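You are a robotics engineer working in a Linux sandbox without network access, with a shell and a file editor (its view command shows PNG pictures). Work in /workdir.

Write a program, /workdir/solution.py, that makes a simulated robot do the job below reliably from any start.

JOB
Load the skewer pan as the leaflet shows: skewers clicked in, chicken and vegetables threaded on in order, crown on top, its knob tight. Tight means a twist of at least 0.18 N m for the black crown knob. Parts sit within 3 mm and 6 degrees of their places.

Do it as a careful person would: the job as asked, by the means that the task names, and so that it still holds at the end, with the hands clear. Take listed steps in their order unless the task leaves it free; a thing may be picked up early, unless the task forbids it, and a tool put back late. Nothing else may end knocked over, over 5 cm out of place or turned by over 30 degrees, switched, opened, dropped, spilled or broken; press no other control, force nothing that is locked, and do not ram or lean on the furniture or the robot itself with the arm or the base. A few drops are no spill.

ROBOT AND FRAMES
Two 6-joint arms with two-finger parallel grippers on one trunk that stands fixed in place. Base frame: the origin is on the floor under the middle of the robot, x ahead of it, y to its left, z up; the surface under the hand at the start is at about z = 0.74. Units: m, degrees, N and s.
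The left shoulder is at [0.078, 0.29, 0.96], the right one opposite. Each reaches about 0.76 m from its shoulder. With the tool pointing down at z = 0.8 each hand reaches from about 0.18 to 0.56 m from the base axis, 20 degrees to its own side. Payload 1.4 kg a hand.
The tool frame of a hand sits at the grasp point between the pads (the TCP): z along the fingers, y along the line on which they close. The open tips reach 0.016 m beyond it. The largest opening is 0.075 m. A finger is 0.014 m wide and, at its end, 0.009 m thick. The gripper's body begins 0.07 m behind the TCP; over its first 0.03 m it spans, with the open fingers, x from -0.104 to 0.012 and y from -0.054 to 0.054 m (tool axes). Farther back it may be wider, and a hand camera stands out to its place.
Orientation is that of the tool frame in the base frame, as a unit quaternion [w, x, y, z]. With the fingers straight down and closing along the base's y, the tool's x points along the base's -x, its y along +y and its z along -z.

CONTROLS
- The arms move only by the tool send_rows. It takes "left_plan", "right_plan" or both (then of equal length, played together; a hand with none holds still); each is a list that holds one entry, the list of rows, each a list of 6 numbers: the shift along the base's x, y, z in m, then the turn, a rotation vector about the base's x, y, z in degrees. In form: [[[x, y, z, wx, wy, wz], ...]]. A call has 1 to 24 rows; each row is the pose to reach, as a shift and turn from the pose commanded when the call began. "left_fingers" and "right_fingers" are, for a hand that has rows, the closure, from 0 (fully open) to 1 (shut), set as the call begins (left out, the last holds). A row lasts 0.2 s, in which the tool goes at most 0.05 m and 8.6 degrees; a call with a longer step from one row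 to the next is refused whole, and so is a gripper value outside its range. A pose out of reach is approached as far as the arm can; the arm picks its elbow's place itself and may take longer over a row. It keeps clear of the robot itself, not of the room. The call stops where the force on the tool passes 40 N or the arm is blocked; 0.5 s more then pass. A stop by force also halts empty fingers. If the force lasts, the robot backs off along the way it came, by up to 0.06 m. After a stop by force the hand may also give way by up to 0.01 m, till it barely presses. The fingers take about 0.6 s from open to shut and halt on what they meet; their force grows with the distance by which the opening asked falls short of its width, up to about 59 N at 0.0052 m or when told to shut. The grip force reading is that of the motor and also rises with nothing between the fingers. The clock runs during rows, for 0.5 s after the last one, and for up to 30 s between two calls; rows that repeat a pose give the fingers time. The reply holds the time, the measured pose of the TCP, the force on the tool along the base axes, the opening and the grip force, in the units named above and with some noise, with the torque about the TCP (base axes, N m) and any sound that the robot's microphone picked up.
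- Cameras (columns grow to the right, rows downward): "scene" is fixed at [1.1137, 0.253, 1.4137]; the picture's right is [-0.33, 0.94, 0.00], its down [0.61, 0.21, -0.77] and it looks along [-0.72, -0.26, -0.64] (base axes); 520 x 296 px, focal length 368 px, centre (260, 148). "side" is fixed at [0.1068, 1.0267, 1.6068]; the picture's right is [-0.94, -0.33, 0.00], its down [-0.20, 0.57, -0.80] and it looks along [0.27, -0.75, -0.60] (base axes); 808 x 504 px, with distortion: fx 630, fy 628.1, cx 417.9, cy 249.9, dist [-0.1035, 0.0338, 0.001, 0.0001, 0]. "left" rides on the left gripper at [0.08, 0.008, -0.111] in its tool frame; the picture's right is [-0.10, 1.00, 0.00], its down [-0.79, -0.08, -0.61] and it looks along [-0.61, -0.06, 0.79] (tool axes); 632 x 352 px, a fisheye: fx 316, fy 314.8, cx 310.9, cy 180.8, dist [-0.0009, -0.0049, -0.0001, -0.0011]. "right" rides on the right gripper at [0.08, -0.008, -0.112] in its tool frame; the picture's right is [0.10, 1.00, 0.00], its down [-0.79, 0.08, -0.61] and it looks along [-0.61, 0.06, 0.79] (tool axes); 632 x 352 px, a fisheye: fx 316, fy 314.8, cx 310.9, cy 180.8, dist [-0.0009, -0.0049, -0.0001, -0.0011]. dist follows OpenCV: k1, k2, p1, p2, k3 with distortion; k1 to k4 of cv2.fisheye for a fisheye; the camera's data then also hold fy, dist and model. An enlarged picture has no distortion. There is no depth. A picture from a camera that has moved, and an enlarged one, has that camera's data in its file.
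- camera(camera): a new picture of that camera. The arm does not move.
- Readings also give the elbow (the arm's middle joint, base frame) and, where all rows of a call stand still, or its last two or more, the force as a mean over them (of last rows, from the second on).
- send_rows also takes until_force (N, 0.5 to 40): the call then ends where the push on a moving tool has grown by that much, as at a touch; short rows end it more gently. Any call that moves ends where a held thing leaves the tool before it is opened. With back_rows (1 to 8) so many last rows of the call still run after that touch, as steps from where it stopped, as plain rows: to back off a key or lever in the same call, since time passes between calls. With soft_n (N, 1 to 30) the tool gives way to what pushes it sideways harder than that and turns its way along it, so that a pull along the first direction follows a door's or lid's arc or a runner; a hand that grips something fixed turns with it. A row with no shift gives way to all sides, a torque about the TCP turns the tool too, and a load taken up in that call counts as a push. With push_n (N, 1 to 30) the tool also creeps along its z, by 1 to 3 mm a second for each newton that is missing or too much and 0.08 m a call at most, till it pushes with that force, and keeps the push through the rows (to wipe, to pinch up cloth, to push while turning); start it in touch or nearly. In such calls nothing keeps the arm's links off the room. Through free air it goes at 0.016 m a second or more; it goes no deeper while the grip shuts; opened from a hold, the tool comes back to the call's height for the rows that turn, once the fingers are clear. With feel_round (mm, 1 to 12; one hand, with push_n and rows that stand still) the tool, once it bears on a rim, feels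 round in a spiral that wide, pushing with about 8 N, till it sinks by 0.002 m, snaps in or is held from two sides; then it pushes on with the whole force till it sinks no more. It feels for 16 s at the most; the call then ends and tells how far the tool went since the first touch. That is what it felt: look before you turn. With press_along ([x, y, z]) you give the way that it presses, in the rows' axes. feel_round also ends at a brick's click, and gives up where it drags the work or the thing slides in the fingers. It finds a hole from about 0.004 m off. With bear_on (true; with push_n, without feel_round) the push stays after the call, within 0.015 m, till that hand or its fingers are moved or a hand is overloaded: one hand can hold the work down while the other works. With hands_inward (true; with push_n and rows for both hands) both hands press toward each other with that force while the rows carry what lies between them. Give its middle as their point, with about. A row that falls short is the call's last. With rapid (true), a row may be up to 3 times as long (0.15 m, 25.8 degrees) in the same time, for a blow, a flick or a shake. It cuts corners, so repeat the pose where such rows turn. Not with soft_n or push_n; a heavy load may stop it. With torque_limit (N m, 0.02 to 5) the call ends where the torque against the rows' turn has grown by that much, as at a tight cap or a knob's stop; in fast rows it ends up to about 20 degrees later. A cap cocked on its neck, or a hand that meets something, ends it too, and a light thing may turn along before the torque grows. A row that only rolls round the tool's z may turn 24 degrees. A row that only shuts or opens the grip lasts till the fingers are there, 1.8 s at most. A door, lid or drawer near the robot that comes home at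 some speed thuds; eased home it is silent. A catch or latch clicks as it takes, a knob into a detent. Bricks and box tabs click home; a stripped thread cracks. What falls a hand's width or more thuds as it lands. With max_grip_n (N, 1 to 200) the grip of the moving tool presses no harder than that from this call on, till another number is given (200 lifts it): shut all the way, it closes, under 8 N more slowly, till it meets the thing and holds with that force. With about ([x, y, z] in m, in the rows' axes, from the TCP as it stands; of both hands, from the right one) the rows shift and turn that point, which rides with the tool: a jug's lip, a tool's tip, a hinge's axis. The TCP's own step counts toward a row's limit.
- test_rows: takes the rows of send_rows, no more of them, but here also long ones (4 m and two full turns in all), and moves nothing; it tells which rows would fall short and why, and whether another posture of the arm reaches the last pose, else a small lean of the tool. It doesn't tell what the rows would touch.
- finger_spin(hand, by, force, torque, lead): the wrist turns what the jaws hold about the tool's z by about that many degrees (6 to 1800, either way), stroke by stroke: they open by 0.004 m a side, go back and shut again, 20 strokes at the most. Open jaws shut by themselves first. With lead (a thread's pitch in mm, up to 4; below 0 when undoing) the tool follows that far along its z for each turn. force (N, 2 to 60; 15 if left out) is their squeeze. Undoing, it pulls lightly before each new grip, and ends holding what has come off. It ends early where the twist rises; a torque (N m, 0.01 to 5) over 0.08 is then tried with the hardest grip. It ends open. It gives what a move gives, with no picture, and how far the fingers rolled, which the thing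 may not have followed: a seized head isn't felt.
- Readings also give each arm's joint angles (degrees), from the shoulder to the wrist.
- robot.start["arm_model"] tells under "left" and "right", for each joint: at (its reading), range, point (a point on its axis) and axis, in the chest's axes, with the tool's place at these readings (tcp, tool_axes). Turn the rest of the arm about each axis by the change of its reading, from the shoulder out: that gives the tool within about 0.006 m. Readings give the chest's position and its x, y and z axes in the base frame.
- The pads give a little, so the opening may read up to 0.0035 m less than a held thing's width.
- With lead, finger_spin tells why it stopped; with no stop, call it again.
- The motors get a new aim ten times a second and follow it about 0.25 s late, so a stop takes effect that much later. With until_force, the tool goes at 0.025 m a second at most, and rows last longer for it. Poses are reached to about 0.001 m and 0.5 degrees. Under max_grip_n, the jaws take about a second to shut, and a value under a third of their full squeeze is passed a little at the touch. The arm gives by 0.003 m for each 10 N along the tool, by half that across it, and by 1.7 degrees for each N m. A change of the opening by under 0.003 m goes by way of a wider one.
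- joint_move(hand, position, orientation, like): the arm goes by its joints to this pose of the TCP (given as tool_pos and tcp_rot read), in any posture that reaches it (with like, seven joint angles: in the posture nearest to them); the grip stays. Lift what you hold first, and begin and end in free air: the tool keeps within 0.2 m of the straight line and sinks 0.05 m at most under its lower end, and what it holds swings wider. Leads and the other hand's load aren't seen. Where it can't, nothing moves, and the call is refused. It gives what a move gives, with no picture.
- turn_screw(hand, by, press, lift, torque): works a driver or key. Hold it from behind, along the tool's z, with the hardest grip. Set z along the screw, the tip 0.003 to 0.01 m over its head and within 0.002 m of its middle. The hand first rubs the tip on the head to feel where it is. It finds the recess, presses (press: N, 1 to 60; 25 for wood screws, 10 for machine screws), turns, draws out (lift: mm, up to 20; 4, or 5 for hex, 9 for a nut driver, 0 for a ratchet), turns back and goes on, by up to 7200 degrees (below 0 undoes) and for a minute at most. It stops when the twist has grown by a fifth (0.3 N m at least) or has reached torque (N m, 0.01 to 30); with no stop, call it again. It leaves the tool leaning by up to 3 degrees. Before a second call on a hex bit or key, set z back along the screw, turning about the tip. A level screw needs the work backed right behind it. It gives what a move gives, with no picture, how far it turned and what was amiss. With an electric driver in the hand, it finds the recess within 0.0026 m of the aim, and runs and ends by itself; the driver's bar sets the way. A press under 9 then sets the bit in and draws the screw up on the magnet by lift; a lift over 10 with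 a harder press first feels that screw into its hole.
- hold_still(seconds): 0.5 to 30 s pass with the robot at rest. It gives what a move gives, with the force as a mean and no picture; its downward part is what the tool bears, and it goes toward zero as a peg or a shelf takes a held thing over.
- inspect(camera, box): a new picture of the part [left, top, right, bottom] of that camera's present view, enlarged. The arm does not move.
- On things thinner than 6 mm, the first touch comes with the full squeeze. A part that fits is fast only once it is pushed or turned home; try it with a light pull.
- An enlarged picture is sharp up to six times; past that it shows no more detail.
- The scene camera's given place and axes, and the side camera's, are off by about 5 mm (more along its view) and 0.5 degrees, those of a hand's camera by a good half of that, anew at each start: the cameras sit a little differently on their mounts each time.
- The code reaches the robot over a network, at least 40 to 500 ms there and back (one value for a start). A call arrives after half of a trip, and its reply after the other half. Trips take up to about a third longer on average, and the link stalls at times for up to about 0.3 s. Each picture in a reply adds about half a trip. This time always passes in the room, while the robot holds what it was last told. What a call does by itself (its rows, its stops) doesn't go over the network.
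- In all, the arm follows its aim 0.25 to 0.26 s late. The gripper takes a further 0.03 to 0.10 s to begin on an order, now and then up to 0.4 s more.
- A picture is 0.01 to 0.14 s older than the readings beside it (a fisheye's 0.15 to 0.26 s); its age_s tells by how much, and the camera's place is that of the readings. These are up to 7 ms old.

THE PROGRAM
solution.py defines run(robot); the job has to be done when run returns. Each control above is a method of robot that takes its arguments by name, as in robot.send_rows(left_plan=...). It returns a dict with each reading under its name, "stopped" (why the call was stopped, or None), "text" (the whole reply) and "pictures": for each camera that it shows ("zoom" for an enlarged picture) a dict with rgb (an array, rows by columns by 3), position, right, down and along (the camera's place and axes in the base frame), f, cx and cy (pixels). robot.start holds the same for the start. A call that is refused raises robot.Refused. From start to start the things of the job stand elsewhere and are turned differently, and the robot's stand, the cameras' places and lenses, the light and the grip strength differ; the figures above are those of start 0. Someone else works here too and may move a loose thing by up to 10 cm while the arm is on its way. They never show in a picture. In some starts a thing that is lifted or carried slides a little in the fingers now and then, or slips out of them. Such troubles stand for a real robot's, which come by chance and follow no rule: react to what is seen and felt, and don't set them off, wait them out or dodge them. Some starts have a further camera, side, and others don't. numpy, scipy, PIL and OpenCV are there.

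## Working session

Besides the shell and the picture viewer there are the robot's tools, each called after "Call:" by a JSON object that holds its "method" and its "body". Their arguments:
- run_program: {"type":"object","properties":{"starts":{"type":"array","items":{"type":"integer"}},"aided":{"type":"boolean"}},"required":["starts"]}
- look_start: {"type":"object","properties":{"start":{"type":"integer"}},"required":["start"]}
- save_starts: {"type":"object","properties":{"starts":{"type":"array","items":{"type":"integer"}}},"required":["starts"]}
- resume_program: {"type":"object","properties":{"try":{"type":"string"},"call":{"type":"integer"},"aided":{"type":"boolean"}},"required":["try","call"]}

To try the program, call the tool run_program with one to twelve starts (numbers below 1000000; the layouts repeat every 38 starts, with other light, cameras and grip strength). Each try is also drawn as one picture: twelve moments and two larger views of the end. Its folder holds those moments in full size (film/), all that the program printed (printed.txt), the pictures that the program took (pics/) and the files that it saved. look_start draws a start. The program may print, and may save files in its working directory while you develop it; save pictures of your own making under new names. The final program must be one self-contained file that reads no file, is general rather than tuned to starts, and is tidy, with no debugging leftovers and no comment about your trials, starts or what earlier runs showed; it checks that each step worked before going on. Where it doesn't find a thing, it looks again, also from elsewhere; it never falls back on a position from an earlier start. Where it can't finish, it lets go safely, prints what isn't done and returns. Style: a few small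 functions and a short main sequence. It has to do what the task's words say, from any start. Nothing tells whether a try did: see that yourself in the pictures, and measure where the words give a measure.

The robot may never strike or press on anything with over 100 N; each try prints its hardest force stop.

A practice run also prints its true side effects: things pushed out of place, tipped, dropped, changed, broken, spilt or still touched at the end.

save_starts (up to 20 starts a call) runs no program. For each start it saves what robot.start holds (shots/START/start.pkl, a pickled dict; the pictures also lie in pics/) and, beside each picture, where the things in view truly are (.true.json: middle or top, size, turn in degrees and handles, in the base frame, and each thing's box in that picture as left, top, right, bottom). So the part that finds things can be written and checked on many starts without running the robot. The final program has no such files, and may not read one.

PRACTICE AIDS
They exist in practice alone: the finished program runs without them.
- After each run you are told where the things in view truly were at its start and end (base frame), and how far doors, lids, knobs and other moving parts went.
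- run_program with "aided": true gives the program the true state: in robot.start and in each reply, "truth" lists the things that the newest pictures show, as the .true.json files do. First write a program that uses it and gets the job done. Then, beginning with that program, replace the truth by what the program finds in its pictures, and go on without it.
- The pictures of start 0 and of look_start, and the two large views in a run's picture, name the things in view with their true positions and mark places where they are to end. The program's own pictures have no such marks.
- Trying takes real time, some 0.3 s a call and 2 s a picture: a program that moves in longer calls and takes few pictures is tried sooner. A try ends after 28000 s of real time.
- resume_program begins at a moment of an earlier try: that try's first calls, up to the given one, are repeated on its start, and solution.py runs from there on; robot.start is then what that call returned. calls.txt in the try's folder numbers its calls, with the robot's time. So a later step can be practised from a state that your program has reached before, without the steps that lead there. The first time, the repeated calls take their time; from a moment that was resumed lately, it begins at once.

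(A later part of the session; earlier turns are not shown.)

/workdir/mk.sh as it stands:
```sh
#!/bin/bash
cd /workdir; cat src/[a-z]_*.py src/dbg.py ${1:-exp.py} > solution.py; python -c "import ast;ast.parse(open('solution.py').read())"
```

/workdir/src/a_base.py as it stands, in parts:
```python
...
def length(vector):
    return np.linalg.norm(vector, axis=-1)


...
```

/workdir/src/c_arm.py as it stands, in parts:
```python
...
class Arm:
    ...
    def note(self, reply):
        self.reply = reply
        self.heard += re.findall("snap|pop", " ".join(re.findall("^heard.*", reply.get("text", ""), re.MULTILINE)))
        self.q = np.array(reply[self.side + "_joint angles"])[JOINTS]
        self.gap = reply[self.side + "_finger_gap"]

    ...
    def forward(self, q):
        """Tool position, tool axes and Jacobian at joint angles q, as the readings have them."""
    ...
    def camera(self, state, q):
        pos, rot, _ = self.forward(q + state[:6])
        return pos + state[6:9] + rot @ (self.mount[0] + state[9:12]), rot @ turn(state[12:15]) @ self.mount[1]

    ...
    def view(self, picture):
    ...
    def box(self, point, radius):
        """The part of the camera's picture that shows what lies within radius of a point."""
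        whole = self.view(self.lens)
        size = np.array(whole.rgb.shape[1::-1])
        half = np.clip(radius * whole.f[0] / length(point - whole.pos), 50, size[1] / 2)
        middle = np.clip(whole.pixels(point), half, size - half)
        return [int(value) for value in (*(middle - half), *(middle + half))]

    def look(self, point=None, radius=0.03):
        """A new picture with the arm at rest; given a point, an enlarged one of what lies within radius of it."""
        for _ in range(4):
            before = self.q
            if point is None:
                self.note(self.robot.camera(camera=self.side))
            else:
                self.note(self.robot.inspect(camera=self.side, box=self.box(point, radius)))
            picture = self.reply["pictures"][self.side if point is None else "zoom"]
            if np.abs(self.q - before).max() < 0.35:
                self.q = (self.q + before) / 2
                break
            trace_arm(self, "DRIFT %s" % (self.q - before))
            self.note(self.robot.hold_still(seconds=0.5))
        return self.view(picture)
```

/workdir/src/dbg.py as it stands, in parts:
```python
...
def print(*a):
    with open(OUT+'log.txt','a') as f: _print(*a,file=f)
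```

```bash
cd /workdir && python - <<'E'
s=open('src/c_arm.py').read()
i=s.index('    def look(self, point=None')
s=s[:i]+'''    def look(self, point=None, radius=0.03):
        """A new picture with the arm at rest; given a point, an enlarged one of what lies within radius of it."""
        for _ in range(2):
            if point is None:
                picture = self.robot.camera(camera=self.side)["pictures"][self.side]
            else:
                picture = self.robot.inspect(camera=self.side, box=self.box(point, radius))["pictures"]["zoom"]
            pos, rot, _ = self.forward(self.q)
            trace_drift(picture["position"] - pos - rot @ self.mount[0])
            if length(picture["position"] - pos - rot @ self.mount[0]) < 0.004:
                break
            self.note(self.robot.hold_still(seconds=0.5))
        return self.view(picture)
'''
open('src/c_arm.py','w').write(s)
s=open('src/dbg.py').read()
s=s.replace("TRUE={}\n","TRUE={}\ndef trace_drift(d):\n    if length(d)>.002: print('  DRIFT',d*1000)\n")
open('src/dbg.py','w').write(s)
E
./mk.sh; cat src/j_steps.py
```

```text
# ---------------------------------------------------------------- the steps of the leaflet

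TIGHT = 0.26


def move_pan(job):
    """Draw the pan by its post, or turn it by its rim, so that the right arm reaches all sockets well.

    Tells whether it has been moved.
    """
    for shift, twist, blockers in pan_moves(job):
        track = pan_track(job, shift, twist) + [0, 0, 0, 0.01]
        if towing(job.without(*blockers), shift, twist)[0] > 0.003 and all(
                shift_part(job, [part], lambda part: free_spots(job, part, part.pos, track)) for part in blockers):
            break
    else:
        return False
    _, rot, leg = towing(job, shift, twist)
    clutch(job, rot, leg)
    arm, middle = job.right, job.pan()[0]
    trace_arm(arm, "wanted %s %.1f" % ((job.pan()[0] + shift) * 1000, arm.state[17] + twist))
    pos = arm.pose()[0]
    for share in 0.34, 0.67, 1:
        goal, axes = swung(middle + share * shift, pos + share * shift, rot, share * twist)
        arm.go(goal, axes, step=0.01, free=False)
    arm.go(goal + (goal - arm.pose()[0]) * FLAT, axes, step=0.01, free=False)
    trace_arm(arm, "drag", goal, axes)
    let_go(arm)
    arm.expect_pan(middle + shift, spin(twist) @ job.pan()[1], 0.01)
    rise(arm, TABLE + 0.2)
    find_pan(job)
    trace_arm(arm, "found %s %.1f" % (job.pan()[0] * 1000, arm.state[17]))
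    return True


def make_room(job):
    """Move away the parts near the pan that could not be taken well once it is loaded."""
    loaded, pos = copy(job), job.pan()[0]
    loaded.stacks = [len(LAYERS)] * 3
    for part in job.loose("knob", *FOOD):
        if length((part.pos - pos) * FLAT) < 0.2 and best_take(loaded, part)[0] < 0.005:
            shift_part(job, [part], lambda part: free_spots(job, part, part.pos, np.array([[*pos, 0.15]])))


def route(job, part, seat, leg):
    """The rating and the attitude of the best way for the right hand to take a part and bring it to the seat."""
    arm, first = job.right, taking(job, job.right, part)

    def both(rot):
        twist = job.right.state[17] - bearing(part.rot[:, 0])
        swerve = bearing(-rot[:, 0]) + twist - bearing(seat - arm.base)
        (poses, room), (more, space) = first(rot), leg(spin(twist - 120 * round(swerve / 120)) @ rot)
        return poses + more, min(room, space)

    stages = [(part.pos, both)] if part.kind == "crown" else [(part.pos, first), (seat, leg)]
    return plan(arm, *stages, leans=(WORKING_LEANS if part.kind in FOOD else LEANS) if part.tilt() < 9 else [])


def handovers(job, part, seat, leg, least):
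    """The free spots from which the right hand could bring the part to the seat with more than the least rating."""
    rated = [(route(job.without(part), Part(part.kind, spot), seat, leg)[0], spot)
             for spot in free_spots(job, part, HANDOVER)]
    return [spot for rating, spot in sorted(rated, key=lambda option: -round(option[0], 3)) if rating > least]


def fetch(job, kind, seat, top, without=None):
    """Get a part of this kind into the right hand; returns the attitude in which to bring it to the seat.

    A part that lies out of reach, tilted or awkwardly is first moved to a better spot.
    """
    arm = job.right
    for attempt in range(8):
        leg = putting(job, Part(kind, seat), seat, top, without)
        if arm.held:
            rot = best_heading(arm, seat, 0, lambda rot: leg(upright(job, arm, rot)))[1]
            if rot is not None:
                trace_plan("deliver", [upright(job, arm, rot)])
                return upright(job, arm, rot)
            if kind == "skewer":
                raise Trouble("the skewer cannot be brought to its socket")
            put_aside(job, arm)
        routes = [(*route(job, part, seat, leg), part) for part in job.loose(kind)]
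        rating, rot, part = max(routes, key=lambda option: option[0], default=(0, None, None))
        awkward = kind != "skewer" and (rot is None or attempt == 0 and rating < 0.6 * plan(arm, (seat, leg))[0])
        if awkward and shift_part(job, job.loose(kind), lambda part: handovers(job, part, seat, leg, 1.4 * rating)):
            continue
        if rot is not None:
            trace_plan(kind + " %.1f" % (rating * 1000), [rot])
            take(job, arm, part, rot)
        elif not any(uncover(job, part) for part in job.loose(kind)):
            break
    raise Trouble("no %s is found within reach" % kind)


def latch(job, index, pos, rot):
    """Press a skewer down, harder and harder, until it snaps in; tells whether it has."""
    for force in 3, 6, 10, 14:
        if not job.clicked(index):
            press(job.right, pos, rot, force)
    return job.clicked(index)


def click_in(job, index):
    """Bring a skewer to its socket, unless one stands in it, and click it in."""
    arm, seat = job.right, lambda: job.socket(index)
    if job.stacks[index] < 0:
        rot = fetch(job, "skewer", seat(), TABLE + 0.175)
        job.attend(index)
        slip_on(job, seat, rot, SPIGOT, 0.006, 0.0013, lambda rot: latch(job, index, *holding(arm, seat(), rot)))
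        job.stacks[index] = 0
    else:
        job.attend(index)
        leg = clutching(job, seat() + UP * (SKEWER - 0.024))
        clutch(job, rot := plan(arm, (seat(), leg))[1], leg)
        latch(job, index, arm.pose()[0], rot)
    let_go(arm)
    rise(arm, TABLE + 0.185)
    if not job.clicked(index):
        raise Trouble("the skewer is not latched")


def thread(job, index):
    """Put the next piece on a skewer and take it down as far as there is room for the hand."""
    arm, seat = job.right, lambda: job.next_seat(index)
    kind, entry = LAYERS[job.stacks[index]][index], SKEWER - COLLAR - PIECE * job.stacks[index]
    rot = fetch(job, kind, seat() + UP * (entry - 0.04), TABLE + 0.195, index)
    job.attend(index)
    rot = slip_on(job, seat, rot, entry, 0.005, 0.0015)
    columns, height = job.columns(index), entry - 0.02
    while height > 0.006 and clearance(*holding(arm, seat() + UP * (height - 0.003), rot), arm.gap + 0.022, columns) > 0.003:
        height -= 0.003
    trace_arm(arm, "drop %.3f" % height)
    arm.go(*holding(arm, seat() + UP * height, rot), step=0.012, free=False)
    let_go(arm)
    seated = piece_seated(job, index)
    rise(arm, TABLE + 0.185)
    if not seated and not any(piece_seated(job, index) for _ in visit(job, seat())):
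        raise Trouble("the %s is not seen in its place" % kind)
    job.stacks[index] += 1


def put_crown(job):
    def settle(rot):
        press(arm, *holding(arm, seat(), rot), 2)
        check(job, arm)
        trace_hold(arm, seat())
        return offset(arm, seat())[2] < 0.003

    arm, seat = job.right, lambda: job.pan()[0] + UP * SHOULDER
    rot = fetch(job, "crown", seat(), TABLE + 0.205)
    slip_on(job, seat, rot, STUD_TOP - SHOULDER, 0.008, 0.0012, settle)
    job.mounted.append("crown")
    let_go(arm)
    rise(arm, TABLE + 0.2)


def arc(arm, axis, pos, rot, first, last):
    """Joint angles that swing a pose about the vertical through a point; None if they are out of reach."""
    path = [arm.middle]
    for angle in np.linspace(first, last, int(abs(last - first) / 7) + 2):
        path.append(arm.solve(*swung(axis, pos, rot, angle), path[-1], margin=2.0, bend=31))
        if path[-1] is None:
            return None
    return path[1:]


def start_knob(job):
    """Set the knob on the stud and turn it until its thread holds against a light pull."""
    def catch(rot):
        pos = holding(arm, seat() + UP * THREAD, rot)[0]
        press(arm, pos, rot, 2)
        trace_hold(arm, seat())
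        path = next(filter(None, (arc(arm, seat(), pos, rot, 0, -angle) for angle in (60, 45, 30))), [arm.links()])
        arm.follow(path, push=2.0, free=False)
        trace_hold(arm, seat())
        return stuck(arm)

    arm, seat = job.right, lambda: job.pan()[0] + UP * (SHOULDER + HUB)
    rot = fetch(job, "knob", seat(), TABLE + 0.21)
    slip_on(job, seat, spin(30) @ rot, STUD_TOP - SHOULDER - HUB, 0.0011, 0.001, catch)
    job.mounted.append("knob")
    let_go(arm)
    rise(arm, TABLE + 0.21)


def knob_height(job, view):
    """How far the knob on the stud is above the crown; None if it is not seen there."""
    seat = job.pan()[0] + UP * (SHOULDER + HUB)
    fits = [locate(view, knob_shape, seat + UP * 0.003, spin(angle), [0.0002, 0.0002, 0.004, 0.1, 0.1, 8])
            for angle in (0, 20, 40)]
    pos, rot, support = max(fits, key=lambda found: found[2])
    trace("knob", view, knob_shape, pos, rot, support)
    return max(pos[2] - seat[2], 0) if support > 0.35 else None


def turn_knob(arm, path):
    """Turn the knob along a path a little at a time and let go; tells whether it has resisted enough."""
    twists = []
    for first in range(1, len(path), 3):
        arm.follow(path[first:first + 3], push=1.0, free=False)
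        axis = arm.pose()[1][:, 2]
        twist = (-axis @ arm.reply[arm.side + "_torque"] - arm.friction[5] * STIFFNESS[5]) / -axis[2]
        twists.append(twist)
        if twist > TIGHT:
            break
    trace_arm(arm, "stroke %s %s" % (np.array(twists) * 100, arm.friction * 100))
    let_go(arm)
    return twist > TIGHT


def tighten(job):
    """Turn the knob down, stroke by stroke, until it sits on the crown and is tight."""
    def stroke(first, last, height):
        seat = job.pan()[0] + UP * (SHOULDER + HUB + height)
        return arc(arm, seat, grasp_point(Part("knob", seat), rot), rot, first, last)

    arm, height, tight = job.right, THREAD, False
    heading = bearing(job.pan()[0] - arm.base)
    for half, lean in product((90, 60, 30), range(0, 55, 5)):
        rot = attitude(heading, lean)
        if stroke(half, -half, 0.03) and stroke(half, -half, 0):
            break
    else:
        raise Trouble("the knob is out of reach")
    trace_plan("tighten %d" % half, [rot])
    arm.opening = 0.05
    travel(arm, *arm.pose(stroke(half, half, 0.03)[0]))
    for _ in range(1500 // half):
        view = arm.look(job.pan()[0] + UP * 0.16, 0.08)
        if not sight_pan(job, arm, view, 0.002):
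            raise Trouble("the pan is not where it was")
        height = height if (seen := knob_height(job, view)) is None else seen
        trace_arm(arm, "knob height %.1f pan %.1f" % (height * 1000, arm.state[17]))
        if tight and height < 0.0015:
            job.mounted.append("tight")
            return rise(arm, TABLE + 0.22)
        arm.go(*arm.pose(stroke(half, half, height)[0]), step=0.012, free=False)
        arm.grip(0, max_grip_n=SQUEEZE["knob"])
        if not grips(arm, Part("knob", ORIGIN)):
            job.mounted = ["crown"] if seen is None else job.mounted
            raise Trouble("the fingers have missed the knob")
        tight = turn_knob(arm, stroke(half, -half, height))
        arm.follow(stroke(bearing(-arm.pose()[1][:, 0] @ spin(heading)), half, height), free=False)
    raise Trouble("the knob does not get tight")


# ---------------------------------------------------------------- main sequence

def steps_left(job):
    """The steps that are still to do, in the leaflet's order: a name, a function and its further arguments.

    Of the three sockets the farthest comes first, so that the hand need not reach past the others.
    """
    order = sorted(range(3), key=lambda index: (job.stacks[index], -length(job.socket(index) - job.right.base)))
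    steps = [("skewer %d" % (index + 1), click_in, index) for index in order if not job.clicked(index) and not job.mounted]
    steps += [("%s on skewer %d" % (kinds[index], index + 1), thread, index) for layer, kinds in enumerate(LAYERS)
              for index in order if job.stacks[index] <= layer]
    return steps + [step for step in (("crown", put_crown), ("knob", start_knob), ("tight", tighten))
                    if step[0] not in job.mounted]


def withdraw(job):
    """Take the hands up, open unless they carry something; a knob that its thread holds is left on the stud."""
    arm = job.right
    if arm.held and arm.held.kind == "knob" and length(offset(arm, job.pan()[0] + UP * STUD_TOP)) < 0.01 and stuck(arm):
        job.mounted.append("knob")
        let_go(arm)
    for arm in job.left, job.right:
        if not (arm.held and grips(arm, arm.held)) and arm.opening == 0:
            let_go(arm)
        rise(arm, TABLE + 0.22)


def take_stock(job):
    withdraw(job)
    survey(job)
    if not job.right.held and not job.mounted:
        for _ in range(3):
            if not move_pan(job):
                break
        make_room(job)


def clear_hands(job):
    for action in withdraw, lambda job: [put_aside(job, arm) for arm in (job.left, job.right) if arm.held], lambda job: [park(arm) for arm in (job.left, job.right)]:
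        try:
            action(job)
        except (Trouble, job.right.robot.Refused) as trouble:
            print("While clearing the hands:", trouble)


def run(robot):
    robot = Spy(robot)
    job, setbacks = Job(robot), Counter()
    while steps_left(job) and setbacks[len(steps_left(job))] < 5:
        try:
            take_stock(job)
            while steps_left(job):
                name, step, *arguments = steps_left(job)[0]
                print("STEP", name, job.right.reply["clock"])
                step(job, *arguments)
                job.current = None
        except (Trouble, robot.Refused) as trouble:
            print("TROUBLE Looking again, as", trouble)
            setbacks[len(steps_left(job))] += 1
            job.surveys += 1
    clear_hands(job)
    print("Not done: " + ", ".join(step[0] for step in steps_left(job)) if steps_left(job) else "The pan is loaded.")
```

Call:
{"method": "run_program", "body": {"starts": [77], "aided": true}}

```text
start 77: the program ran to its end; ended at 1803 s after 945 calls; force stops 0; side effects: none; picture: runs/042_start77/film.png
truly, at the start (base frame, m): skewer pan middle [0.513, -0.083, 0.821], turned -90.0 degrees; squash round middle [0.298, 0.103, 0.756], turned -36.0 degrees; chicken chunk middle [0.256, 0.283, 0.751], turned -109.0 degrees; courgette round middle [0.297, 0.361, 0.758], turned 87.0 degrees; carrot round middle [0.515, 0.31, 0.761], turned 136.0 degrees; courgette round middle [0.608, 0.214, 0.751], turned -122.0 degrees; chicken chunk middle [0.608, 0.322, 0.751], turned -69.0 degrees; courgette round middle [0.545, 0.138, 0.759], turned -133.0 degrees; squash round middle [0.473, 0.121, 0.761], turned -3.0 degrees; carrot round middle [0.458, 0.379, 0.761],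 turned 141.0 degrees; chicken chunk middle [0.301, 0.47, 0.751], turned 12.0 degrees; carrot round middle [0.394, 0.085, 0.751], turned 80.0 degrees; squash round middle [0.434, 0.464, 0.751], turned 57.0 degrees; three-armed crown middle [0.325, -0.221, 0.749], turned 170.0 degrees; steel skewer middle [0.316, 0.021, 0.823], turned -90.0 degrees; steel skewer middle [0.317, -0.024, 0.823], turned -90.0 degrees
truly, at the end (base frame, m): skewer pan middle [0.45, -0.091, 0.821], turned -95.0 degrees; squash round middle [0.426, -0.001, 0.828], turned -137.0 degrees; chicken chunk middle [0.514, -0.063, 0.85], turned 135.0 degrees; courgette round middle [0.418, -0.108, 0.784], turned 26.0 degrees; carrot round middle [0.426, -0.002, 0.85], turned 166.0 degrees; courgette round middle [0.514, -0.062, 0.828], turned -167.0 degrees; chicken chunk middle [0.418, -0.108, 0.806], turned -129.0 degrees; courgette round middle [0.427, -0.001, 0.806], turned -140.0 degrees; squash round middle [0.515, -0.062, 0.784], turned -36.0 degrees; carrot round middle [0.418, -0.108, 0.828], turned 68.0 degrees; chicken chunk middle [0.427, -0.001, 0.784], turned -32.0 degrees; carrot round middle [0.515, -0.063, 0.806], turned 36.0 degrees; squash round middle [0.418, -0.108, 0.85], turned -59.0 degrees; three-armed crown middle [0.444, -0.07, 0.884], turned 145.0 degrees; steel skewer middle [0.515, -0.063, 0.823], turned -164.0 degrees; steel skewer middle [0.427, -0.001, 0.823], turned -119.0 degrees
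```

```bash
cd /workdir && ./lg.sh 042 'TROUB|DRIFT|LATE|REACH|pulled' 150 | head -40; cat lg.sh
```

```text
== 042_start77
  DRIFT [-1.1 -2.6 -1.2]
  DRIFT [-0.9 -1.7  0.8]
  DRIFT [-0.7 -0.7  2.3]
  DRIFT [-1.9  0.0  0.9]
  DRIFT [-1.6  1.6  0.5]
  DRIFT [-1.6  1.7  0.5]
  DRIFT [-2.4 -0.1 -0.3]
  DRIFT [-2.4 -0.1 -0.3]
  DRIFT [-2.5 -0.2 -0.2]
  DRIFT [-0.8 -2.0 -0.1]
  DRIFT [ 0.9 -2.2  1.3]
  DRIFT [-1.5  0.2 -1.6]
  DRIFT [-0.8 -1.3  1.4]
  DRIFT [ 0.1 -2.0  0.7]
  DRIFT [ 0.2 -1.4 -1.8]
  DRIFT [-0.3 -2.4 -0.8]
  DRIFT [-0.1 -1.0 -1.8]
  DRIFT [-2.4 -0.4 -0.5]
  DRIFT [ 0.5 -1.9 -0.3]
  DRIFT [-0.7 -2.1 -0.4]
  DRIFT [-0.5 -2.0 -0.6]
  DRIFT [ 1.5 -0.2  2.0]
  DRIFT [ 1.7 -1.2 -0.2]
  DRIFT [ 0.4 -2.2 -1.3]
  DRIFT [ 0.9 -1.3 -1.6]
  DRIFT [ 0.4 -1.4  1.4]
  DRIFT [ 0.2 -2.1  0.0]
  DRIFT [-0.5 -2.2  0.5]
  DRIFT [ 1.1 -2.0  1.7]
  DRIFT [-0.2 -2.5 -0.7]
  DRIFT [-0.8 -2.2 -0.7]
  DRIFT [ 0.5 -0.0  1.9]
  DRIFT [ 1.5 -2.0  0.1]
  DRIFT [ 1.1 -1.8 -0.2]
  DRIFT [ 1.2 -1.5 -1.2]
  DRIFT [ 0.9 -2.3 -1.1]
  DRIFT [ 1.1 -1.5  0.9]
  DRIFT [ 1.1 -1.8  1.2]
  DRIFT [ 0.6 -1.3 -1.9]
#!/bin/bash
# lg.sh run pattern
for d in /workdir/runs/$1_start*; do echo "== $(basename $d)"; grep -E "${2:-TROUB|SOUND|Not done|loaded|While}" $d/log.txt | cut -c1-${3:-170}; done
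```

Call:
{"method": "run_program", "body": {"starts": [79,80,81,82,83,84,85,86,87,88,89,106], "aided": true}}

```text
start 79: the program ran to its end; ended at 2083 s after 960 calls; force stops 0; side effects: none; picture: runs/043_start79/film.png
truly, at the start (base frame, m): skewer pan middle [0.49, -0.093, 0.821], turned -96.0 degrees; squash round middle [0.582, 0.1, 0.751], turned -38.0 degrees; chicken chunk middle [0.233, 0.225, 0.751], turned -20.0 degrees; courgette round middle [0.441, 0.318, 0.761], turned -16.0 degrees; carrot round middle [0.604, 0.287, 0.751], turned 152.0 degrees; courgette round middle [0.643, 0.419, 0.751], turned 96.0 degrees; chicken chunk middle [0.338, 0.466, 0.751], turned -44.0 degrees; courgette round middle [0.232, 0.352, 0.751], turned -159.0 degrees; squash round middle [0.448, 0.153, 0.761], turned 92.0 degrees; carrot round middle [0.475, 0.081, 0.751], turned -176.0 degrees; chicken chunk middle [0.268, 0.429, 0.756], turned 162.0 degrees; carrot round middle [0.334, 0.272, 0.761], turned 124.0 degrees; squash round middle [0.248, 0.145, 0.758], turned -74.0 degrees; three-armed crown middle [0.293, -0.217, 0.749], turned -80.0 degrees; steel skewer middle [0.307, -0.014, 0.823], turned -117.0 degrees; steel skewer middle [0.286, -0.054, 0.823], turned -117.0 degrees
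truly, at the end (base frame, m): skewer pan middle [0.479, -0.097, 0.821], turned -95.0 degrees; squash round middle [0.455, -0.008, 0.828], turned -23.0 degrees; chicken chunk middle [0.543, -0.069, 0.85], turned -48.0 degrees; courgette round middle [0.446, -0.115, 0.784], turned -62.0 degrees; carrot round middle [0.446, -0.115, 0.828], turned 121.0 degrees; courgette round middle [0.455, -0.007, 0.806], turned 67.0 degrees; chicken chunk middle [0.455, -0.008, 0.784], turned -105.0 degrees; courgette round middle [0.544, -0.068, 0.828], turned 171.0 degrees; squash round middle [0.544, -0.069, 0.784], turned 47.0 degrees; carrot round middle [0.544, -0.068, 0.806], turned 141.0 degrees; chicken chunk middle [0.446, -0.114, 0.806], turned 27.0 degrees; carrot round middle [0.456, -0.008, 0.85], turned 91.0 degrees; squash round middle [0.447, -0.115, 0.85], turned -132.0 degrees; three-armed crown middle [0.496, -0.065, 0.884], turned -95.0 degrees; steel skewer middle [0.446, -0.114, 0.823], turned 170.0 degrees; steel skewer middle [0.456, -0.007, 0.823], turned -162.0 degrees

start 80: the program ran to its end; ended at 440 s after 244 calls; force stops 0; side effects: none; picture: runs/043_start80/film.png
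truly, at the start (base frame, m): skewer pan middle [0.444, -0.214, 0.821], turned -97.0 degrees; squash round middle [0.179, -0.037, 0.751], turned -174.0 degrees; chicken chunk middle [0.271, 0.359, 0.751], turned 110.0 degrees; courgette round middle [0.198, 0.225, 0.758], turned 49.0 degrees; carrot round middle [0.527, 0.092, 0.751], turned -160.0 degrees; courgette round middle [0.396, 0.291, 0.761], turned -15.0 degrees; chicken chunk middle [0.21, 0.069, 0.761], turned 36.0 degrees; courgette round middle [0.497, 0.161, 0.751], turned 118.0 degrees; squash round middle [0.261, -0.044, 0.751], turned 104.0 degrees; carrot round middle [0.353, -0.037, 0.751], turned -98.0 degrees; chicken chunk middle [0.187, 0.35, 0.751], turned 116.0 degrees; carrot round middle [0.326, 0.091, 0.761], turned 39.0 degrees; squash round middle [0.516, -0.004, 0.751], turned 93.0 degrees; three-armed crown middle [0.246, -0.32, 0.749], turned -91.0 degrees; steel skewer middle [0.221, -0.124, 0.823], turned -98.0 degrees; steel skewer middle [0.215, -0.168, 0.823], turned -98.0 degrees
truly, at the end (base frame, m): skewer pan middle [0.466, -0.219, 0.821], turned -100.0 degrees; squash round middle [0.179, -0.037, 0.751], turned -174.0 degrees; chicken chunk middle [0.271, 0.359, 0.751], turned 110.0 degrees; courgette round middle [0.198, 0.225, 0.758], turned 49.0 degrees; carrot round middle [0.527, 0.092, 0.751], turned -160.0 degrees; courgette round middle [0.396, 0.291, 0.761], turned -15.0 degrees; chicken chunk middle [0.21, 0.069, 0.761], turned 37.0 degrees; courgette round middle [0.497, 0.161, 0.751], turned 118.0 degrees; squash round middle [0.261, -0.044, 0.751], turned 104.0 degrees; carrot round middle [0.353, -0.037, 0.751], turned -98.0 degrees; chicken chunk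 middle [0.187, 0.35, 0.751], turned 116.0 degrees; carrot round middle [0.326, 0.091, 0.761], turned 39.0 degrees; squash round middle [0.516, -0.004, 0.751], turned 93.0 degrees; three-armed crown middle [0.246, -0.32, 0.749], turned -91.0 degrees; steel skewer middle [0.458, 0.039, 0.747], turned 145.0 degrees; steel skewer middle [0.215, -0.168, 0.823], turned -98.0 degrees

start 81: the program ran to its end; ended at 2028 s after 1022 calls; force stops 0; side effects: none; picture: runs/043_start81/film.png
truly, at the start (base frame, m): skewer pan middle [0.559, -0.137, 0.821], turned -89.0 degrees; squash round middle [0.395, 0.093, 0.761], turned -63.0 degrees; chicken chunk middle [0.463, 0.118, 0.761], turned 90.0 degrees; courgette round middle [0.438, 0.217, 0.761], turned -170.0 degrees; carrot round middle [0.553, 0.229, 0.761], turned -67.0 degrees; courgette round middle [0.519, 0.419, 0.751], turned -103.0 degrees; chicken chunk middle [0.287, 0.265, 0.751], turned 11.0 degrees; courgette round middle [0.29, 0.347, 0.751], turned -79.0 degrees; squash round middle [0.433, 0.348, 0.761], turned 117.0 degrees; carrot round middle [0.274, 0.074, 0.751], turned 82.0 degrees; chicken chunk middle [0.445, 0.421, 0.751], turned 26.0 degrees; carrot round middle [0.551, 0.322, 0.761], turned -172.0 degrees; squash round middle [0.606, 0.058, 0.751], turned 2.0 degrees; three-armed crown middle [0.343, -0.301, 0.749], turned -83.0 degrees; steel skewer middle [0.347, -0.043, 0.823], turned -91.0 degrees; steel skewer middle [0.347, -0.088, 0.823], turned -91.0 degrees
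truly, at the end (base frame, m): skewer pan middle [0.485, -0.173, 0.821], turned -92.0 degrees; squash round middle [0.547, -0.142, 0.784], turned -77.0 degrees; chicken chunk middle [0.456, -0.085, 0.784], turned -2.0 degrees; courgette round middle [0.456, -0.085, 0.806], turned -169.0 degrees; carrot round middle [0.453, -0.193, 0.828], turned -107.0 degrees; courgette round middle [0.453, -0.192, 0.784], turned -173.0 degrees; chicken chunk middle [0.547, -0.141, 0.85], turned -32.0 degrees; courgette round middle [0.547, -0.141, 0.828], turned -155.0 degrees; squash round middle [0.452, -0.193, 0.85], turned 47.0 degrees; carrot round middle [0.547, -0.142, 0.806], turned -7.0 degrees; chicken chunk middle [0.453, -0.192, 0.806], turned -60.0 degrees; carrot round middle [0.455, -0.085, 0.85], turned -105.0 degrees; squash round middle [0.456, -0.086, 0.828], turned 20.0 degrees; three-armed crown middle [0.5, -0.141, 0.884], turned -92.0 degrees; steel skewer middle [0.456, -0.085, 0.823], turned -121.0 degrees; steel skewer middle [0.453, -0.193, 0.823], turned -151.0 degrees

start 82: the program ran to its end; ended at 1574 s after 866 calls; force stops 0; side effects: none; picture: runs/043_start82/film.png
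truly, at the start (base frame, m): skewer pan middle [0.513, -0.233, 0.821], turned -90.0 degrees; squash round middle [0.35, -0.083, 0.751], turned 112.0 degrees; chicken chunk middle [0.604, 0.311, 0.751], turned -98.0 degrees; courgette round middle [0.375, 0.168, 0.761], turned -5.0 degrees; carrot round middle [0.277, 0.212, 0.751], turned -148.0 degrees; courgette round middle [0.348, 0.079, 0.761], turned 146.0 degrees; chicken chunk middle [0.587, 0.228, 0.751], turned 138.0 degrees; courgette round middle [0.429, 0.067, 0.761], turned -149.0 degrees; squash round middle [0.636, 0.0, 0.751], turned 37.0 degrees; carrot round middle [0.515, -0.066, 0.751], turned 45.0 degrees; chicken chunk middle [0.337, 0.315, 0.751], turned -114.0 degrees; carrot round middle [0.453, 0.138, 0.761], turned -35.0 degrees; squash round middle [0.426, -0.05, 0.756], turned -164.0 degrees; three-armed crown middle [0.341, -0.413, 0.749], turned -98.0 degrees; steel skewer middle [0.33, -0.169, 0.823], turned -65.0 degrees; steel skewer middle [0.349, -0.209, 0.823], turned -65.0 degrees
truly, at the end (base frame, m): skewer pan middle [0.513, -0.233, 0.821], turned -90.0 degrees; squash round middle [0.575, -0.2, 0.784], turned 83.0 degrees; chicken chunk middle [0.482, -0.146, 0.784], turned -125.0 degrees; courgette round middle [0.481, -0.146, 0.806], turned -94.0 degrees; carrot round middle [0.482, -0.254, 0.828], turned 165.0 degrees; courgette round middle [0.574, -0.2, 0.828], turned 117.0 degrees; chicken chunk middle [0.482, -0.254, 0.806], turned 93.0 degrees; courgette round middle [0.482, -0.253, 0.784], turned -171.0 degrees; squash round middle [0.482, -0.254, 0.85], turned 64.0 degrees; carrot round middle [0.481, -0.146, 0.85], turned 90.0 degrees; chicken chunk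 middle [0.574, -0.2, 0.85], turned 149.0 degrees; carrot round middle [0.576, -0.2, 0.806], turned -64.0 degrees; squash round middle [0.483, -0.146, 0.828], turned -116.0 degrees; three-armed crown middle [0.527, -0.2, 0.884], turned -90.0 degrees; steel skewer middle [0.482, -0.254, 0.823], turned -110.0 degrees; steel skewer middle [0.482, -0.146, 0.823], turned -20.0 degrees

start 83: the program ran to its end; ended at 2450 s after 1151 calls; force stops 0; side effects: none; picture: runs/043_start83/film.png
truly, at the start (base frame, m): skewer pan middle [0.594, -0.191, 0.821], turned -98.0 degrees; squash round middle [0.345, 0.058, 0.757], turned 32.0 degrees; chicken chunk middle [0.52, 0.071, 0.761], turned -114.0 degrees; courgette round middle [0.615, 0.202, 0.751], turned 37.0 degrees; carrot round middle [0.384, 0.361, 0.751], turned -146.0 degrees; courgette round middle [0.513, 0.171, 0.761], turned 139.0 degrees; chicken chunk middle [0.666, 0.29, 0.751], turned 164.0 degrees; courgette round middle [0.405, 0.288, 0.761], turned -103.0 degrees; squash round middle [0.676, 0.081, 0.751], turned -174.0 degrees; carrot round middle [0.633, -0.009, 0.751], turned -167.0 degrees; chicken chunk middle [0.319, 0.253, 0.751], turned -40.0 degrees; carrot round middle [0.469, 0.375, 0.751], turned -140.0 degrees; squash round middle [0.544, 0.274, 0.761], turned -88.0 degrees; three-armed crown middle [0.385, -0.346, 0.749], turned -90.0 degrees; steel skewer middle [0.382, -0.099, 0.823], turned -75.0 degrees; steel skewer middle [0.394, -0.142, 0.823], turned -75.0 degrees
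truly, at the end (base frame, m): skewer pan middle [0.518, -0.176, 0.821], turned -135.0 degrees; squash round middle [0.481, -0.169, 0.85], turned -29.0 degrees; chicken chunk middle [0.557, -0.092, 0.784], turned -122.0 degrees; courgette round middle [0.558, -0.093, 0.806], turned 38.0 degrees; carrot round middle [0.481, -0.169, 0.828], turned 106.0 degrees; courgette round middle [0.482, -0.169, 0.784], turned 94.0 degrees; chicken chunk middle [0.586, -0.197, 0.85], turned 102.0 degrees; courgette round middle [0.586, -0.197, 0.828], turned -148.0 degrees; squash round middle [0.558, -0.093, 0.828], turned -160.0 degrees; carrot round middle [0.557, -0.093, 0.85], turned -152.0 degrees; chicken chunk middle [0.481, -0.169, 0.806], turned -112.0 degrees; carrot round middle [0.586, -0.196, 0.806], turned 129.0 degrees; squash round middle [0.585, -0.197, 0.784], turned -175.0 degrees; three-armed crown middle [0.544, -0.138, 0.884], turned -15.0 degrees; steel skewer middle [0.481, -0.169, 0.823], turned -23.0 degrees; steel skewer middle [0.585, -0.196, 0.823], turned -143.0 degrees

start 84: the program ran to its end; ended at 2192 s after 1101 calls; force stops 0; side effects: none; picture: runs/043_start84/film.png
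truly, at the start (base frame, m): skewer pan middle [0.479, -0.127, 0.821], turned -87.0 degrees; squash round middle [0.461, 0.14, 0.761], turned -36.0 degrees; chicken chunk middle [0.269, 0.417, 0.751], turned -54.0 degrees; courgette round middle [0.291, 0.172, 0.761], turned -3.0 degrees; carrot round middle [0.381, 0.319, 0.761], turned -33.0 degrees; courgette round middle [0.271, -0.007, 0.751], turned -143.0 degrees; chicken chunk middle [0.226, 0.285, 0.751], turned -117.0 degrees; courgette round middle [0.624, 0.223, 0.751], turned 96.0 degrees; squash round middle [0.363, 0.173, 0.761], turned -108.0 degrees; carrot round middle [0.544, 0.118, 0.751], turned -67.0 degrees; chicken chunk middle [0.554, 0.392, 0.751], turned -78.0 degrees; carrot round middle [0.542, 0.294, 0.751], turned 105.0 degrees; squash round middle [0.478, 0.057, 0.758], turned -95.0 degrees; three-armed crown middle [0.275, -0.317, 0.749], turned -8.0 degrees; steel skewer middle [0.281, -0.078, 0.823], turned -101.0 degrees; steel skewer middle [0.273, -0.122, 0.823], turned -101.0 degrees
truly, at the end (base frame, m): skewer pan middle [0.479, -0.127, 0.821], turned -87.0 degrees; squash round middle [0.444, -0.042, 0.828], turned -94.0 degrees; chicken chunk middle [0.539, -0.09, 0.85], turned 138.0 degrees; courgette round middle [0.449, -0.148, 0.784], turned -52.0 degrees; carrot round middle [0.54, -0.091, 0.806], turned -152.0 degrees; courgette round middle [0.444, -0.041, 0.806], turned -142.0 degrees; chicken chunk middle [0.444, -0.041, 0.784], turned -134.0 degrees; courgette round middle [0.539, -0.09, 0.828], turned 37.0 degrees; squash round middle [0.539, -0.091, 0.784], turned -108.0 degrees; carrot round middle [0.449, -0.149, 0.828], turned -108.0 degrees;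 chicken chunk middle [0.449, -0.149, 0.806], turned -136.0 degrees; carrot round middle [0.444, -0.042, 0.85], turned -121.0 degrees; squash round middle [0.448, -0.149, 0.85], turned -50.0 degrees; three-armed crown middle [0.492, -0.093, 0.884], turned -87.0 degrees; steel skewer middle [0.444, -0.041, 0.823], turned -146.0 degrees; steel skewer middle [0.449, -0.149, 0.823], turned -162.0 degrees

start 85: the program ran to its end; ended at 1913 s after 1022 calls; force stops 0; side effects: none; picture: runs/043_start85/film.png
truly, at the start (base frame, m): skewer pan middle [0.589, -0.215, 0.821], turned -84.0 degrees; squash round middle [0.395, -0.001, 0.761], turned -90.0 degrees; chicken chunk middle [0.328, 0.274, 0.751], turned 86.0 degrees; courgette round middle [0.392, 0.085, 0.761], turned -32.0 degrees; carrot round middle [0.346, -0.093, 0.751], turned 104.0 degrees; courgette round middle [0.409, 0.321, 0.751], turned -111.0 degrees; chicken chunk middle [0.447, 0.207, 0.761], turned 72.0 degrees; courgette round middle [0.664, 0.016, 0.751], turned -174.0 degrees; squash round middle [0.474, -0.026, 0.761], turned 23.0 degrees; carrot round middle [0.498, 0.306, 0.751], turned -117.0 degrees; chicken chunk middle [0.716, 0.173, 0.751], turned 62.0 degrees; carrot round middle [0.667, 0.261, 0.751], turned -122.0 degrees; squash round middle [0.482, 0.062, 0.761], turned 116.0 degrees; three-armed crown middle [0.367, -0.375, 0.749], turned -4.0 degrees; steel skewer middle [0.406, -0.159, 0.823], turned -101.0 degrees; steel skewer middle [0.398, -0.203, 0.823], turned -101.0 degrees
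truly, at the end (base frame, m): skewer pan middle [0.569, -0.248, 0.821], turned -38.0 degrees; squash round middle [0.565, -0.285, 0.85], turned -163.0 degrees; chicken chunk middle [0.566, -0.285, 0.806], turned -30.0 degrees; courgette round middle [0.566, -0.285, 0.784], turned -107.0 degrees; carrot round middle [0.582, -0.178, 0.806], turned 105.0 degrees; courgette round middle [0.581, -0.178, 0.828], turned -169.0 degrees; chicken chunk middle [0.482, -0.218, 0.784], turned 35.0 degrees; courgette round middle [0.481, -0.22, 0.806], turned 173.0 degrees; squash round middle [0.481, -0.219, 0.828], turned 7.0 degrees; carrot round middle [0.481, -0.219, 0.85], turned 92.0 degrees; chicken chunk middle [0.581, -0.178, 0.85], turned 33.0 degrees; carrot round middle [0.565, -0.286, 0.828], turned 117.0 degrees; squash round middle [0.581, -0.179, 0.784], turned 100.0 degrees; three-armed crown middle [0.527, -0.226, 0.884], turned 82.0 degrees; steel skewer middle [0.566, -0.285, 0.823], turned -168.0 degrees; steel skewer middle [0.481, -0.219, 0.823], turned -42.0 degrees

start 86: the program ran to its end; ended at 1814 s after 972 calls; force stops 0; side effects: none; picture: runs/043_start86/film.png
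truly, at the start (base frame, m): skewer pan middle [0.541, -0.233, 0.821], turned -93.0 degrees; squash round middle [0.365, 0.174, 0.761], turned -25.0 degrees; chicken chunk middle [0.486, 0.098, 0.761], turned -79.0 degrees; courgette round middle [0.275, -0.026, 0.751], turned -76.0 degrees; carrot round middle [0.592, -0.041, 0.751], turned 135.0 degrees; courgette round middle [0.498, 0.033, 0.761], turned -12.0 degrees; chicken chunk middle [0.26, 0.227, 0.751], turned -42.0 degrees; courgette round middle [0.607, 0.04, 0.751], turned 90.0 degrees; squash round middle [0.423, 0.005, 0.761], turned 21.0 degrees; carrot round middle [0.514, 0.276, 0.757], turned 131.0 degrees; chicken chunk middle [0.711, 0.155, 0.751], turned 115.0 degrees; carrot round middle [0.528, -0.057, 0.751], turned -179.0 degrees; squash round middle [0.354, 0.309, 0.751], turned 121.0 degrees; three-armed crown middle [0.354, -0.376, 0.749], turned -88.0 degrees; steel skewer middle [0.368, -0.123, 0.823], turned -121.0 degrees; steel skewer middle [0.345, -0.162, 0.823], turned -121.0 degrees
truly, at the end (base frame, m): skewer pan middle [0.505, -0.236, 0.821], turned -100.0 degrees; squash round middle [0.488, -0.145, 0.828], turned -117.0 degrees; chicken chunk middle [0.489, -0.144, 0.784], turned 176.0 degrees; courgette round middle [0.489, -0.145, 0.806], turned 104.0 degrees; carrot round middle [0.572, -0.213, 0.806], turned 140.0 degrees; courgette round middle [0.471, -0.25, 0.784], turned -38.0 degrees; chicken chunk middle [0.571, -0.213, 0.85], turned -70.0 degrees; courgette round middle [0.571, -0.213, 0.828], turned 39.0 degrees; squash round middle [0.571, -0.213, 0.784], turned -6.0 degrees; carrot round middle [0.489, -0.144, 0.85], turned 168.0 degrees; chicken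 chunk middle [0.471, -0.25, 0.806], turned 70.0 degrees; carrot round middle [0.47, -0.251, 0.828], turned -147.0 degrees; squash round middle [0.55, -0.242, 0.757], turned 120.0 degrees; three-armed crown middle [0.354, -0.376, 0.749], turned -88.0 degrees; steel skewer middle [0.571, -0.213, 0.823], turned -165.0 degrees; steel skewer middle [0.489, -0.144, 0.823], turned -136.0 degrees

start 87: the program ran to its end; ended at 1721 s after 840 calls; force stops 0; side effects: none; picture: runs/043_start87/film.png
truly, at the start (base frame, m): skewer pan middle [0.484, -0.231, 0.821], turned -88.0 degrees; squash round middle [0.389, -0.023, 0.761], turned -116.0 degrees; chicken chunk middle [0.308, 0.313, 0.751], turned -8.0 degrees; courgette round middle [0.307, 0.211, 0.761], turned -175.0 degrees; carrot round middle [0.551, 0.063, 0.751], turned -75.0 degrees; courgette round middle [0.342, 0.114, 0.761], turned -63.0 degrees; chicken chunk middle [0.43, 0.06, 0.761], turned 103.0 degrees; courgette round middle [0.395, 0.243, 0.761], turned -50.0 degrees; squash round middle [0.634, 0.122, 0.751], turned -29.0 degrees; carrot round middle [0.348, -0.096, 0.751], turned -90.0 degrees; chicken chunk middle [0.552, -0.043, 0.751], turned -64.0 degrees; carrot round middle [0.228, 0.224, 0.751], turned -179.0 degrees; squash round middle [0.501, 0.293, 0.751], turned -127.0 degrees; three-armed crown middle [0.275, -0.368, 0.749], turned -94.0 degrees; steel skewer middle [0.248, -0.077, 0.823], turned -89.0 degrees; steel skewer middle [0.248, -0.122, 0.823], turned -89.0 degrees
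truly, at the end (base frame, m): skewer pan middle [0.484, -0.231, 0.821], turned -88.0 degrees; squash round middle [0.545, -0.195, 0.784], turned -131.0 degrees; chicken chunk middle [0.545, -0.195, 0.85], turned -10.0 degrees; courgette round middle [0.454, -0.253, 0.784], turned 125.0 degrees; carrot round middle [0.454, -0.252, 0.828], turned -105.0 degrees; courgette round middle [0.45, -0.145, 0.806], turned -124.0 degrees; chicken chunk middle [0.454, -0.252, 0.806], turned 89.0 degrees; courgette round middle [0.545, -0.196, 0.828], turned -80.0 degrees; squash round middle [0.45, -0.145, 0.828], turned -29.0 degrees; carrot round middle [0.545, -0.195, 0.806], turned -90.0 degrees; chicken chunk middle [0.45, -0.144, 0.784], turned -95.0 degrees; carrot round middle [0.45, -0.145, 0.85], turned 166.0 degrees; squash round middle [0.455, -0.252, 0.85], turned -174.0 degrees; three-armed crown middle [0.475, -0.184, 0.884], turned 32.0 degrees; steel skewer middle [0.545, -0.195, 0.823], turned -149.0 degrees; steel skewer middle [0.45, -0.145, 0.823], turned -135.0 degrees

start 88: the program ran to its end; ended at 2132 s after 1130 calls; force stops 0; side effects: none; picture: runs/043_start88/film.png
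truly, at the start (base frame, m): skewer pan middle [0.547, -0.09, 0.821], turned -98.0 degrees; squash round middle [0.489, 0.265, 0.761], turned -80.0 degrees; chicken chunk middle [0.378, 0.346, 0.761], turned 2.0 degrees; courgette round middle [0.609, 0.107, 0.751], turned 106.0 degrees; carrot round middle [0.272, 0.376, 0.751], turned 118.0 degrees; courgette round middle [0.346, 0.066, 0.751], turned 107.0 degrees; chicken chunk middle [0.413, 0.229, 0.761], turned 43.0 degrees; courgette round middle [0.295, 0.304, 0.757], turned -138.0 degrees; squash round middle [0.602, 0.281, 0.751], turned 50.0 degrees; carrot round middle [0.496, 0.089, 0.751], turned -85.0 degrees; chicken chunk middle [0.309, 0.465, 0.751], turned -45.0 degrees; carrot round middle [0.273, 0.095, 0.751], turned 41.0 degrees; squash round middle [0.54, 0.418, 0.758], turned 87.0 degrees; three-armed crown middle [0.343, -0.228, 0.749], turned -89.0 degrees; steel skewer middle [0.374, -0.006, 0.823], turned -82.0 degrees; steel skewer middle [0.38, -0.051, 0.823], turned -82.0 degrees
truly, at the end (base frame, m): skewer pan middle [0.518, -0.213, 0.821], turned -86.0 degrees; squash round middle [0.481, -0.128, 0.828], turned 176.0 degrees; chicken chunk middle [0.482, -0.129, 0.784], turned -108.0 degrees; courgette round middle [0.577, -0.176, 0.828], turned 33.0 degrees; carrot round middle [0.482, -0.129, 0.85], turned -32.0 degrees; courgette round middle [0.488, -0.236, 0.784], turned 31.0 degrees; chicken chunk middle [0.488, -0.236, 0.806], turned 27.0 degrees; courgette round middle [0.482, -0.129, 0.806], turned 160.0 degrees; squash round middle [0.577, -0.176, 0.784], turned 22.0 degrees; carrot round middle [0.488, -0.236, 0.828], turned -145.0 degrees; chicken chunk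 middle [0.577, -0.176, 0.85], turned -167.0 degrees; carrot round middle [0.578, -0.176, 0.806], turned 11.0 degrees; squash round middle [0.488, -0.235, 0.85], turned -4.0 degrees; three-armed crown middle [0.531, -0.179, 0.884], turned -86.0 degrees; steel skewer middle [0.578, -0.176, 0.823], turned -153.0 degrees; steel skewer middle [0.481, -0.129, 0.823], turned -123.0 degrees

start 89: the program ran to its end; ended at 2015 s after 989 calls; force stops 0; side effects: none; picture: runs/043_start89/film.png
truly, at the start (base frame, m): skewer pan middle [0.499, -0.177, 0.821], turned -105.0 degrees; squash round middle [0.559, 0.078, 0.751], turned -172.0 degrees; chicken chunk middle [0.354, 0.361, 0.751], turned -70.0 degrees; courgette round middle [0.46, 0.151, 0.761], turned 74.0 degrees; carrot round middle [0.334, -0.081, 0.751], turned -166.0 degrees; courgette round middle [0.264, 0.328, 0.757], turned -105.0 degrees; chicken chunk middle [0.424, 0.085, 0.761], turned 144.0 degrees; courgette round middle [0.552, 0.345, 0.751], turned 157.0 degrees; squash round middle [0.346, 0.099, 0.761], turned 115.0 degrees; carrot round middle [0.231, 0.215, 0.751], turned 81.0 degrees; chicken chunk middle [0.427, 0.017, 0.761], turned 19.0 degrees; carrot round middle [0.582, 0.174, 0.751], turned -146.0 degrees; squash round middle [0.226, 0.116, 0.751], turned -81.0 degrees; three-armed crown middle [0.26, -0.295, 0.749], turned 25.0 degrees; steel skewer middle [0.258, -0.067, 0.823], turned -95.0 degrees; steel skewer middle [0.254, -0.111, 0.823], turned -95.0 degrees
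truly, at the end (base frame, m): skewer pan middle [0.499, -0.177, 0.821], turned -105.0 degrees; squash round middle [0.491, -0.085, 0.828], turned 131.0 degrees; chicken chunk middle [0.567, -0.162, 0.85], turned 155.0 degrees; courgette round middle [0.463, -0.189, 0.784], turned 44.0 degrees; carrot round middle [0.568, -0.162, 0.806], turned -165.0 degrees; courgette round middle [0.567, -0.162, 0.828], turned 74.0 degrees; chicken chunk middle [0.464, -0.189, 0.806], turned 113.0 degrees; courgette round middle [0.492, -0.085, 0.806], turned 26.0 degrees; squash round middle [0.568, -0.161, 0.784], turned 102.0 degrees; carrot round middle [0.491, -0.085, 0.85], turned 68.0 degrees; chicken chunk middle [0.492, -0.086, 0.784], turned 16.0 degrees; carrot round middle [0.463, -0.188, 0.828], turned -175.0 degrees; squash round middle [0.463, -0.189, 0.85], turned -110.0 degrees; three-armed crown middle [0.496, -0.155, 0.884], turned 135.0 degrees; steel skewer middle [0.492, -0.085, 0.823], turned -161.0 degrees; steel skewer middle [0.464, -0.188, 0.823], turned -171.0 degrees

start 106: the program ran to its end; ended at 1906 s after 991 calls; force stops 0; side effects: none; picture: runs/043_start106/film.png
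truly, at the start (base frame, m): skewer pan middle [0.463, -0.133, 0.821], turned -90.0 degrees; squash round middle [0.273, 0.12, 0.761], turned -8.0 degrees; chicken chunk middle [0.378, 0.325, 0.761], turned -157.0 degrees; courgette round middle [0.263, 0.003, 0.751], turned -82.0 degrees; carrot round middle [0.459, 0.245, 0.761], turned -95.0 degrees; courgette round middle [0.381, 0.152, 0.761], turned 106.0 degrees; chicken chunk middle [0.387, 0.035, 0.751], turned 92.0 degrees; courgette round middle [0.545, 0.176, 0.751], turned -60.0 degrees; squash round middle [0.549, 0.098, 0.751], turned -74.0 degrees; carrot round middle [0.614, 0.248, 0.751], turned -154.0 degrees; chicken chunk middle [0.232, 0.19, 0.751], turned -69.0 degrees; carrot round middle [0.591, 0.355, 0.751], turned -145.0 degrees; squash round middle [0.469, 0.184, 0.761], turned 13.0 degrees; three-armed crown middle [0.264, -0.274, 0.749], turned 162.0 degrees; steel skewer middle [0.269, -0.069, 0.823], turned -84.0 degrees; steel skewer middle [0.273, -0.114, 0.823], turned -84.0 degrees
truly, at the end (base frame, m): skewer pan middle [0.463, -0.133, 0.821], turned -90.0 degrees; squash round middle [0.525, -0.1, 0.784], turned -53.0 degrees; chicken chunk middle [0.433, -0.153, 0.806], turned 156.0 degrees; courgette round middle [0.433, -0.046, 0.806], turned -67.0 degrees; carrot round middle [0.432, -0.046, 0.85], turned 140.0 degrees; courgette round middle [0.432, -0.153, 0.784], turned 76.0 degrees; chicken chunk middle [0.432, -0.046, 0.784], turned 93.0 degrees; courgette round middle [0.525, -0.1, 0.828], turned -62.0 degrees; squash round middle [0.433, -0.045, 0.828], turned -73.0 degrees; carrot round middle [0.526, -0.1, 0.806], turned 129.0 degrees; chicken chunk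 middle [0.525, -0.099, 0.85], turned 156.0 degrees; carrot round middle [0.433, -0.153, 0.828], turned 168.0 degrees; squash round middle [0.432, -0.154, 0.85], turned -18.0 degrees; three-armed crown middle [0.455, -0.113, 0.884], turned 150.0 degrees; steel skewer middle [0.525, -0.1, 0.823], turned -155.0 degrees; steel skewer middle [0.432, -0.046, 0.823], turned -115.0 degrees
```

```bash
cd /workdir && ./lg.sh 043 'TROUB|Not done|loaded|While|thud' 150
```

```text
== 043_start106
TROUBLE Looking again, as the pan is not where it was
TROUBLE Looking again, as the pan is not where it was
TROUBLE Looking again, as the squash is not where it was
The pan is loaded.
== 043_start79
The pan is loaded.
== 043_start80
TROUBLE Looking again, as the pan is not where it was
TROUBLE Looking again, as the pan is not where it was
TROUBLE Looking again, as the pan is not where it was
TROUBLE Looking again, as the pan is not where it was
TROUBLE Looking again, as the skewer has turned in the fingers
Not done: skewer 2, skewer 3, skewer 1, squash on skewer 2, chicken on skewer 3, courgette on skewer 1, carrot on skewer 2, courgette on skewer 3, chi
== 043_start81
TROUBLE Looking again, as the chicken is not where it was
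The pan is loaded.
== 043_start82
The pan is loaded.
== 043_start83
TROUBLE Looking again, as the squash is not where it was
The pan is loaded.
== 043_start84
TROUBLE Looking again, as the pan is not found
TROUBLE Looking again, as the carrot is not where it was
   SOUND 827 ['heard: thud']
TROUBLE Looking again, as the fingers have missed the knob
TROUBLE Looking again, as the knob is not where it was
TROUBLE Looking again, as no knob is found within reach
TROUBLE Looking again, as the knob is not where it was
TROUBLE Looking again, as the knob is not where it was
Not done: knob, tight
== 043_start85
TROUBLE Looking again, as the fingers do not get round the skewer
The pan is loaded.
== 043_start86
TROUBLE Looking again, as the squash is not seen in its place
TROUBLE Looking again, as no squash is found within reach
TROUBLE Looking again, as no squash is found within reach
TROUBLE Looking again, as no squash is found within reach
TROUBLE Looking again, as no squash is found within reach
Not done: squash on skewer 1, crown, knob, tight
== 043_start87
The pan is loaded.
== 043_start88
TROUBLE Looking again, as the knob is not where it was
TROUBLE Looking again, as the left arm was stopped: stopped in row 8 (left hand): the held thing left the tool; the commanded pose is now the measured
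The pan is loaded.
== 043_start89
TROUBLE Looking again, as the courgette is not where it was
The pan is loaded.
```

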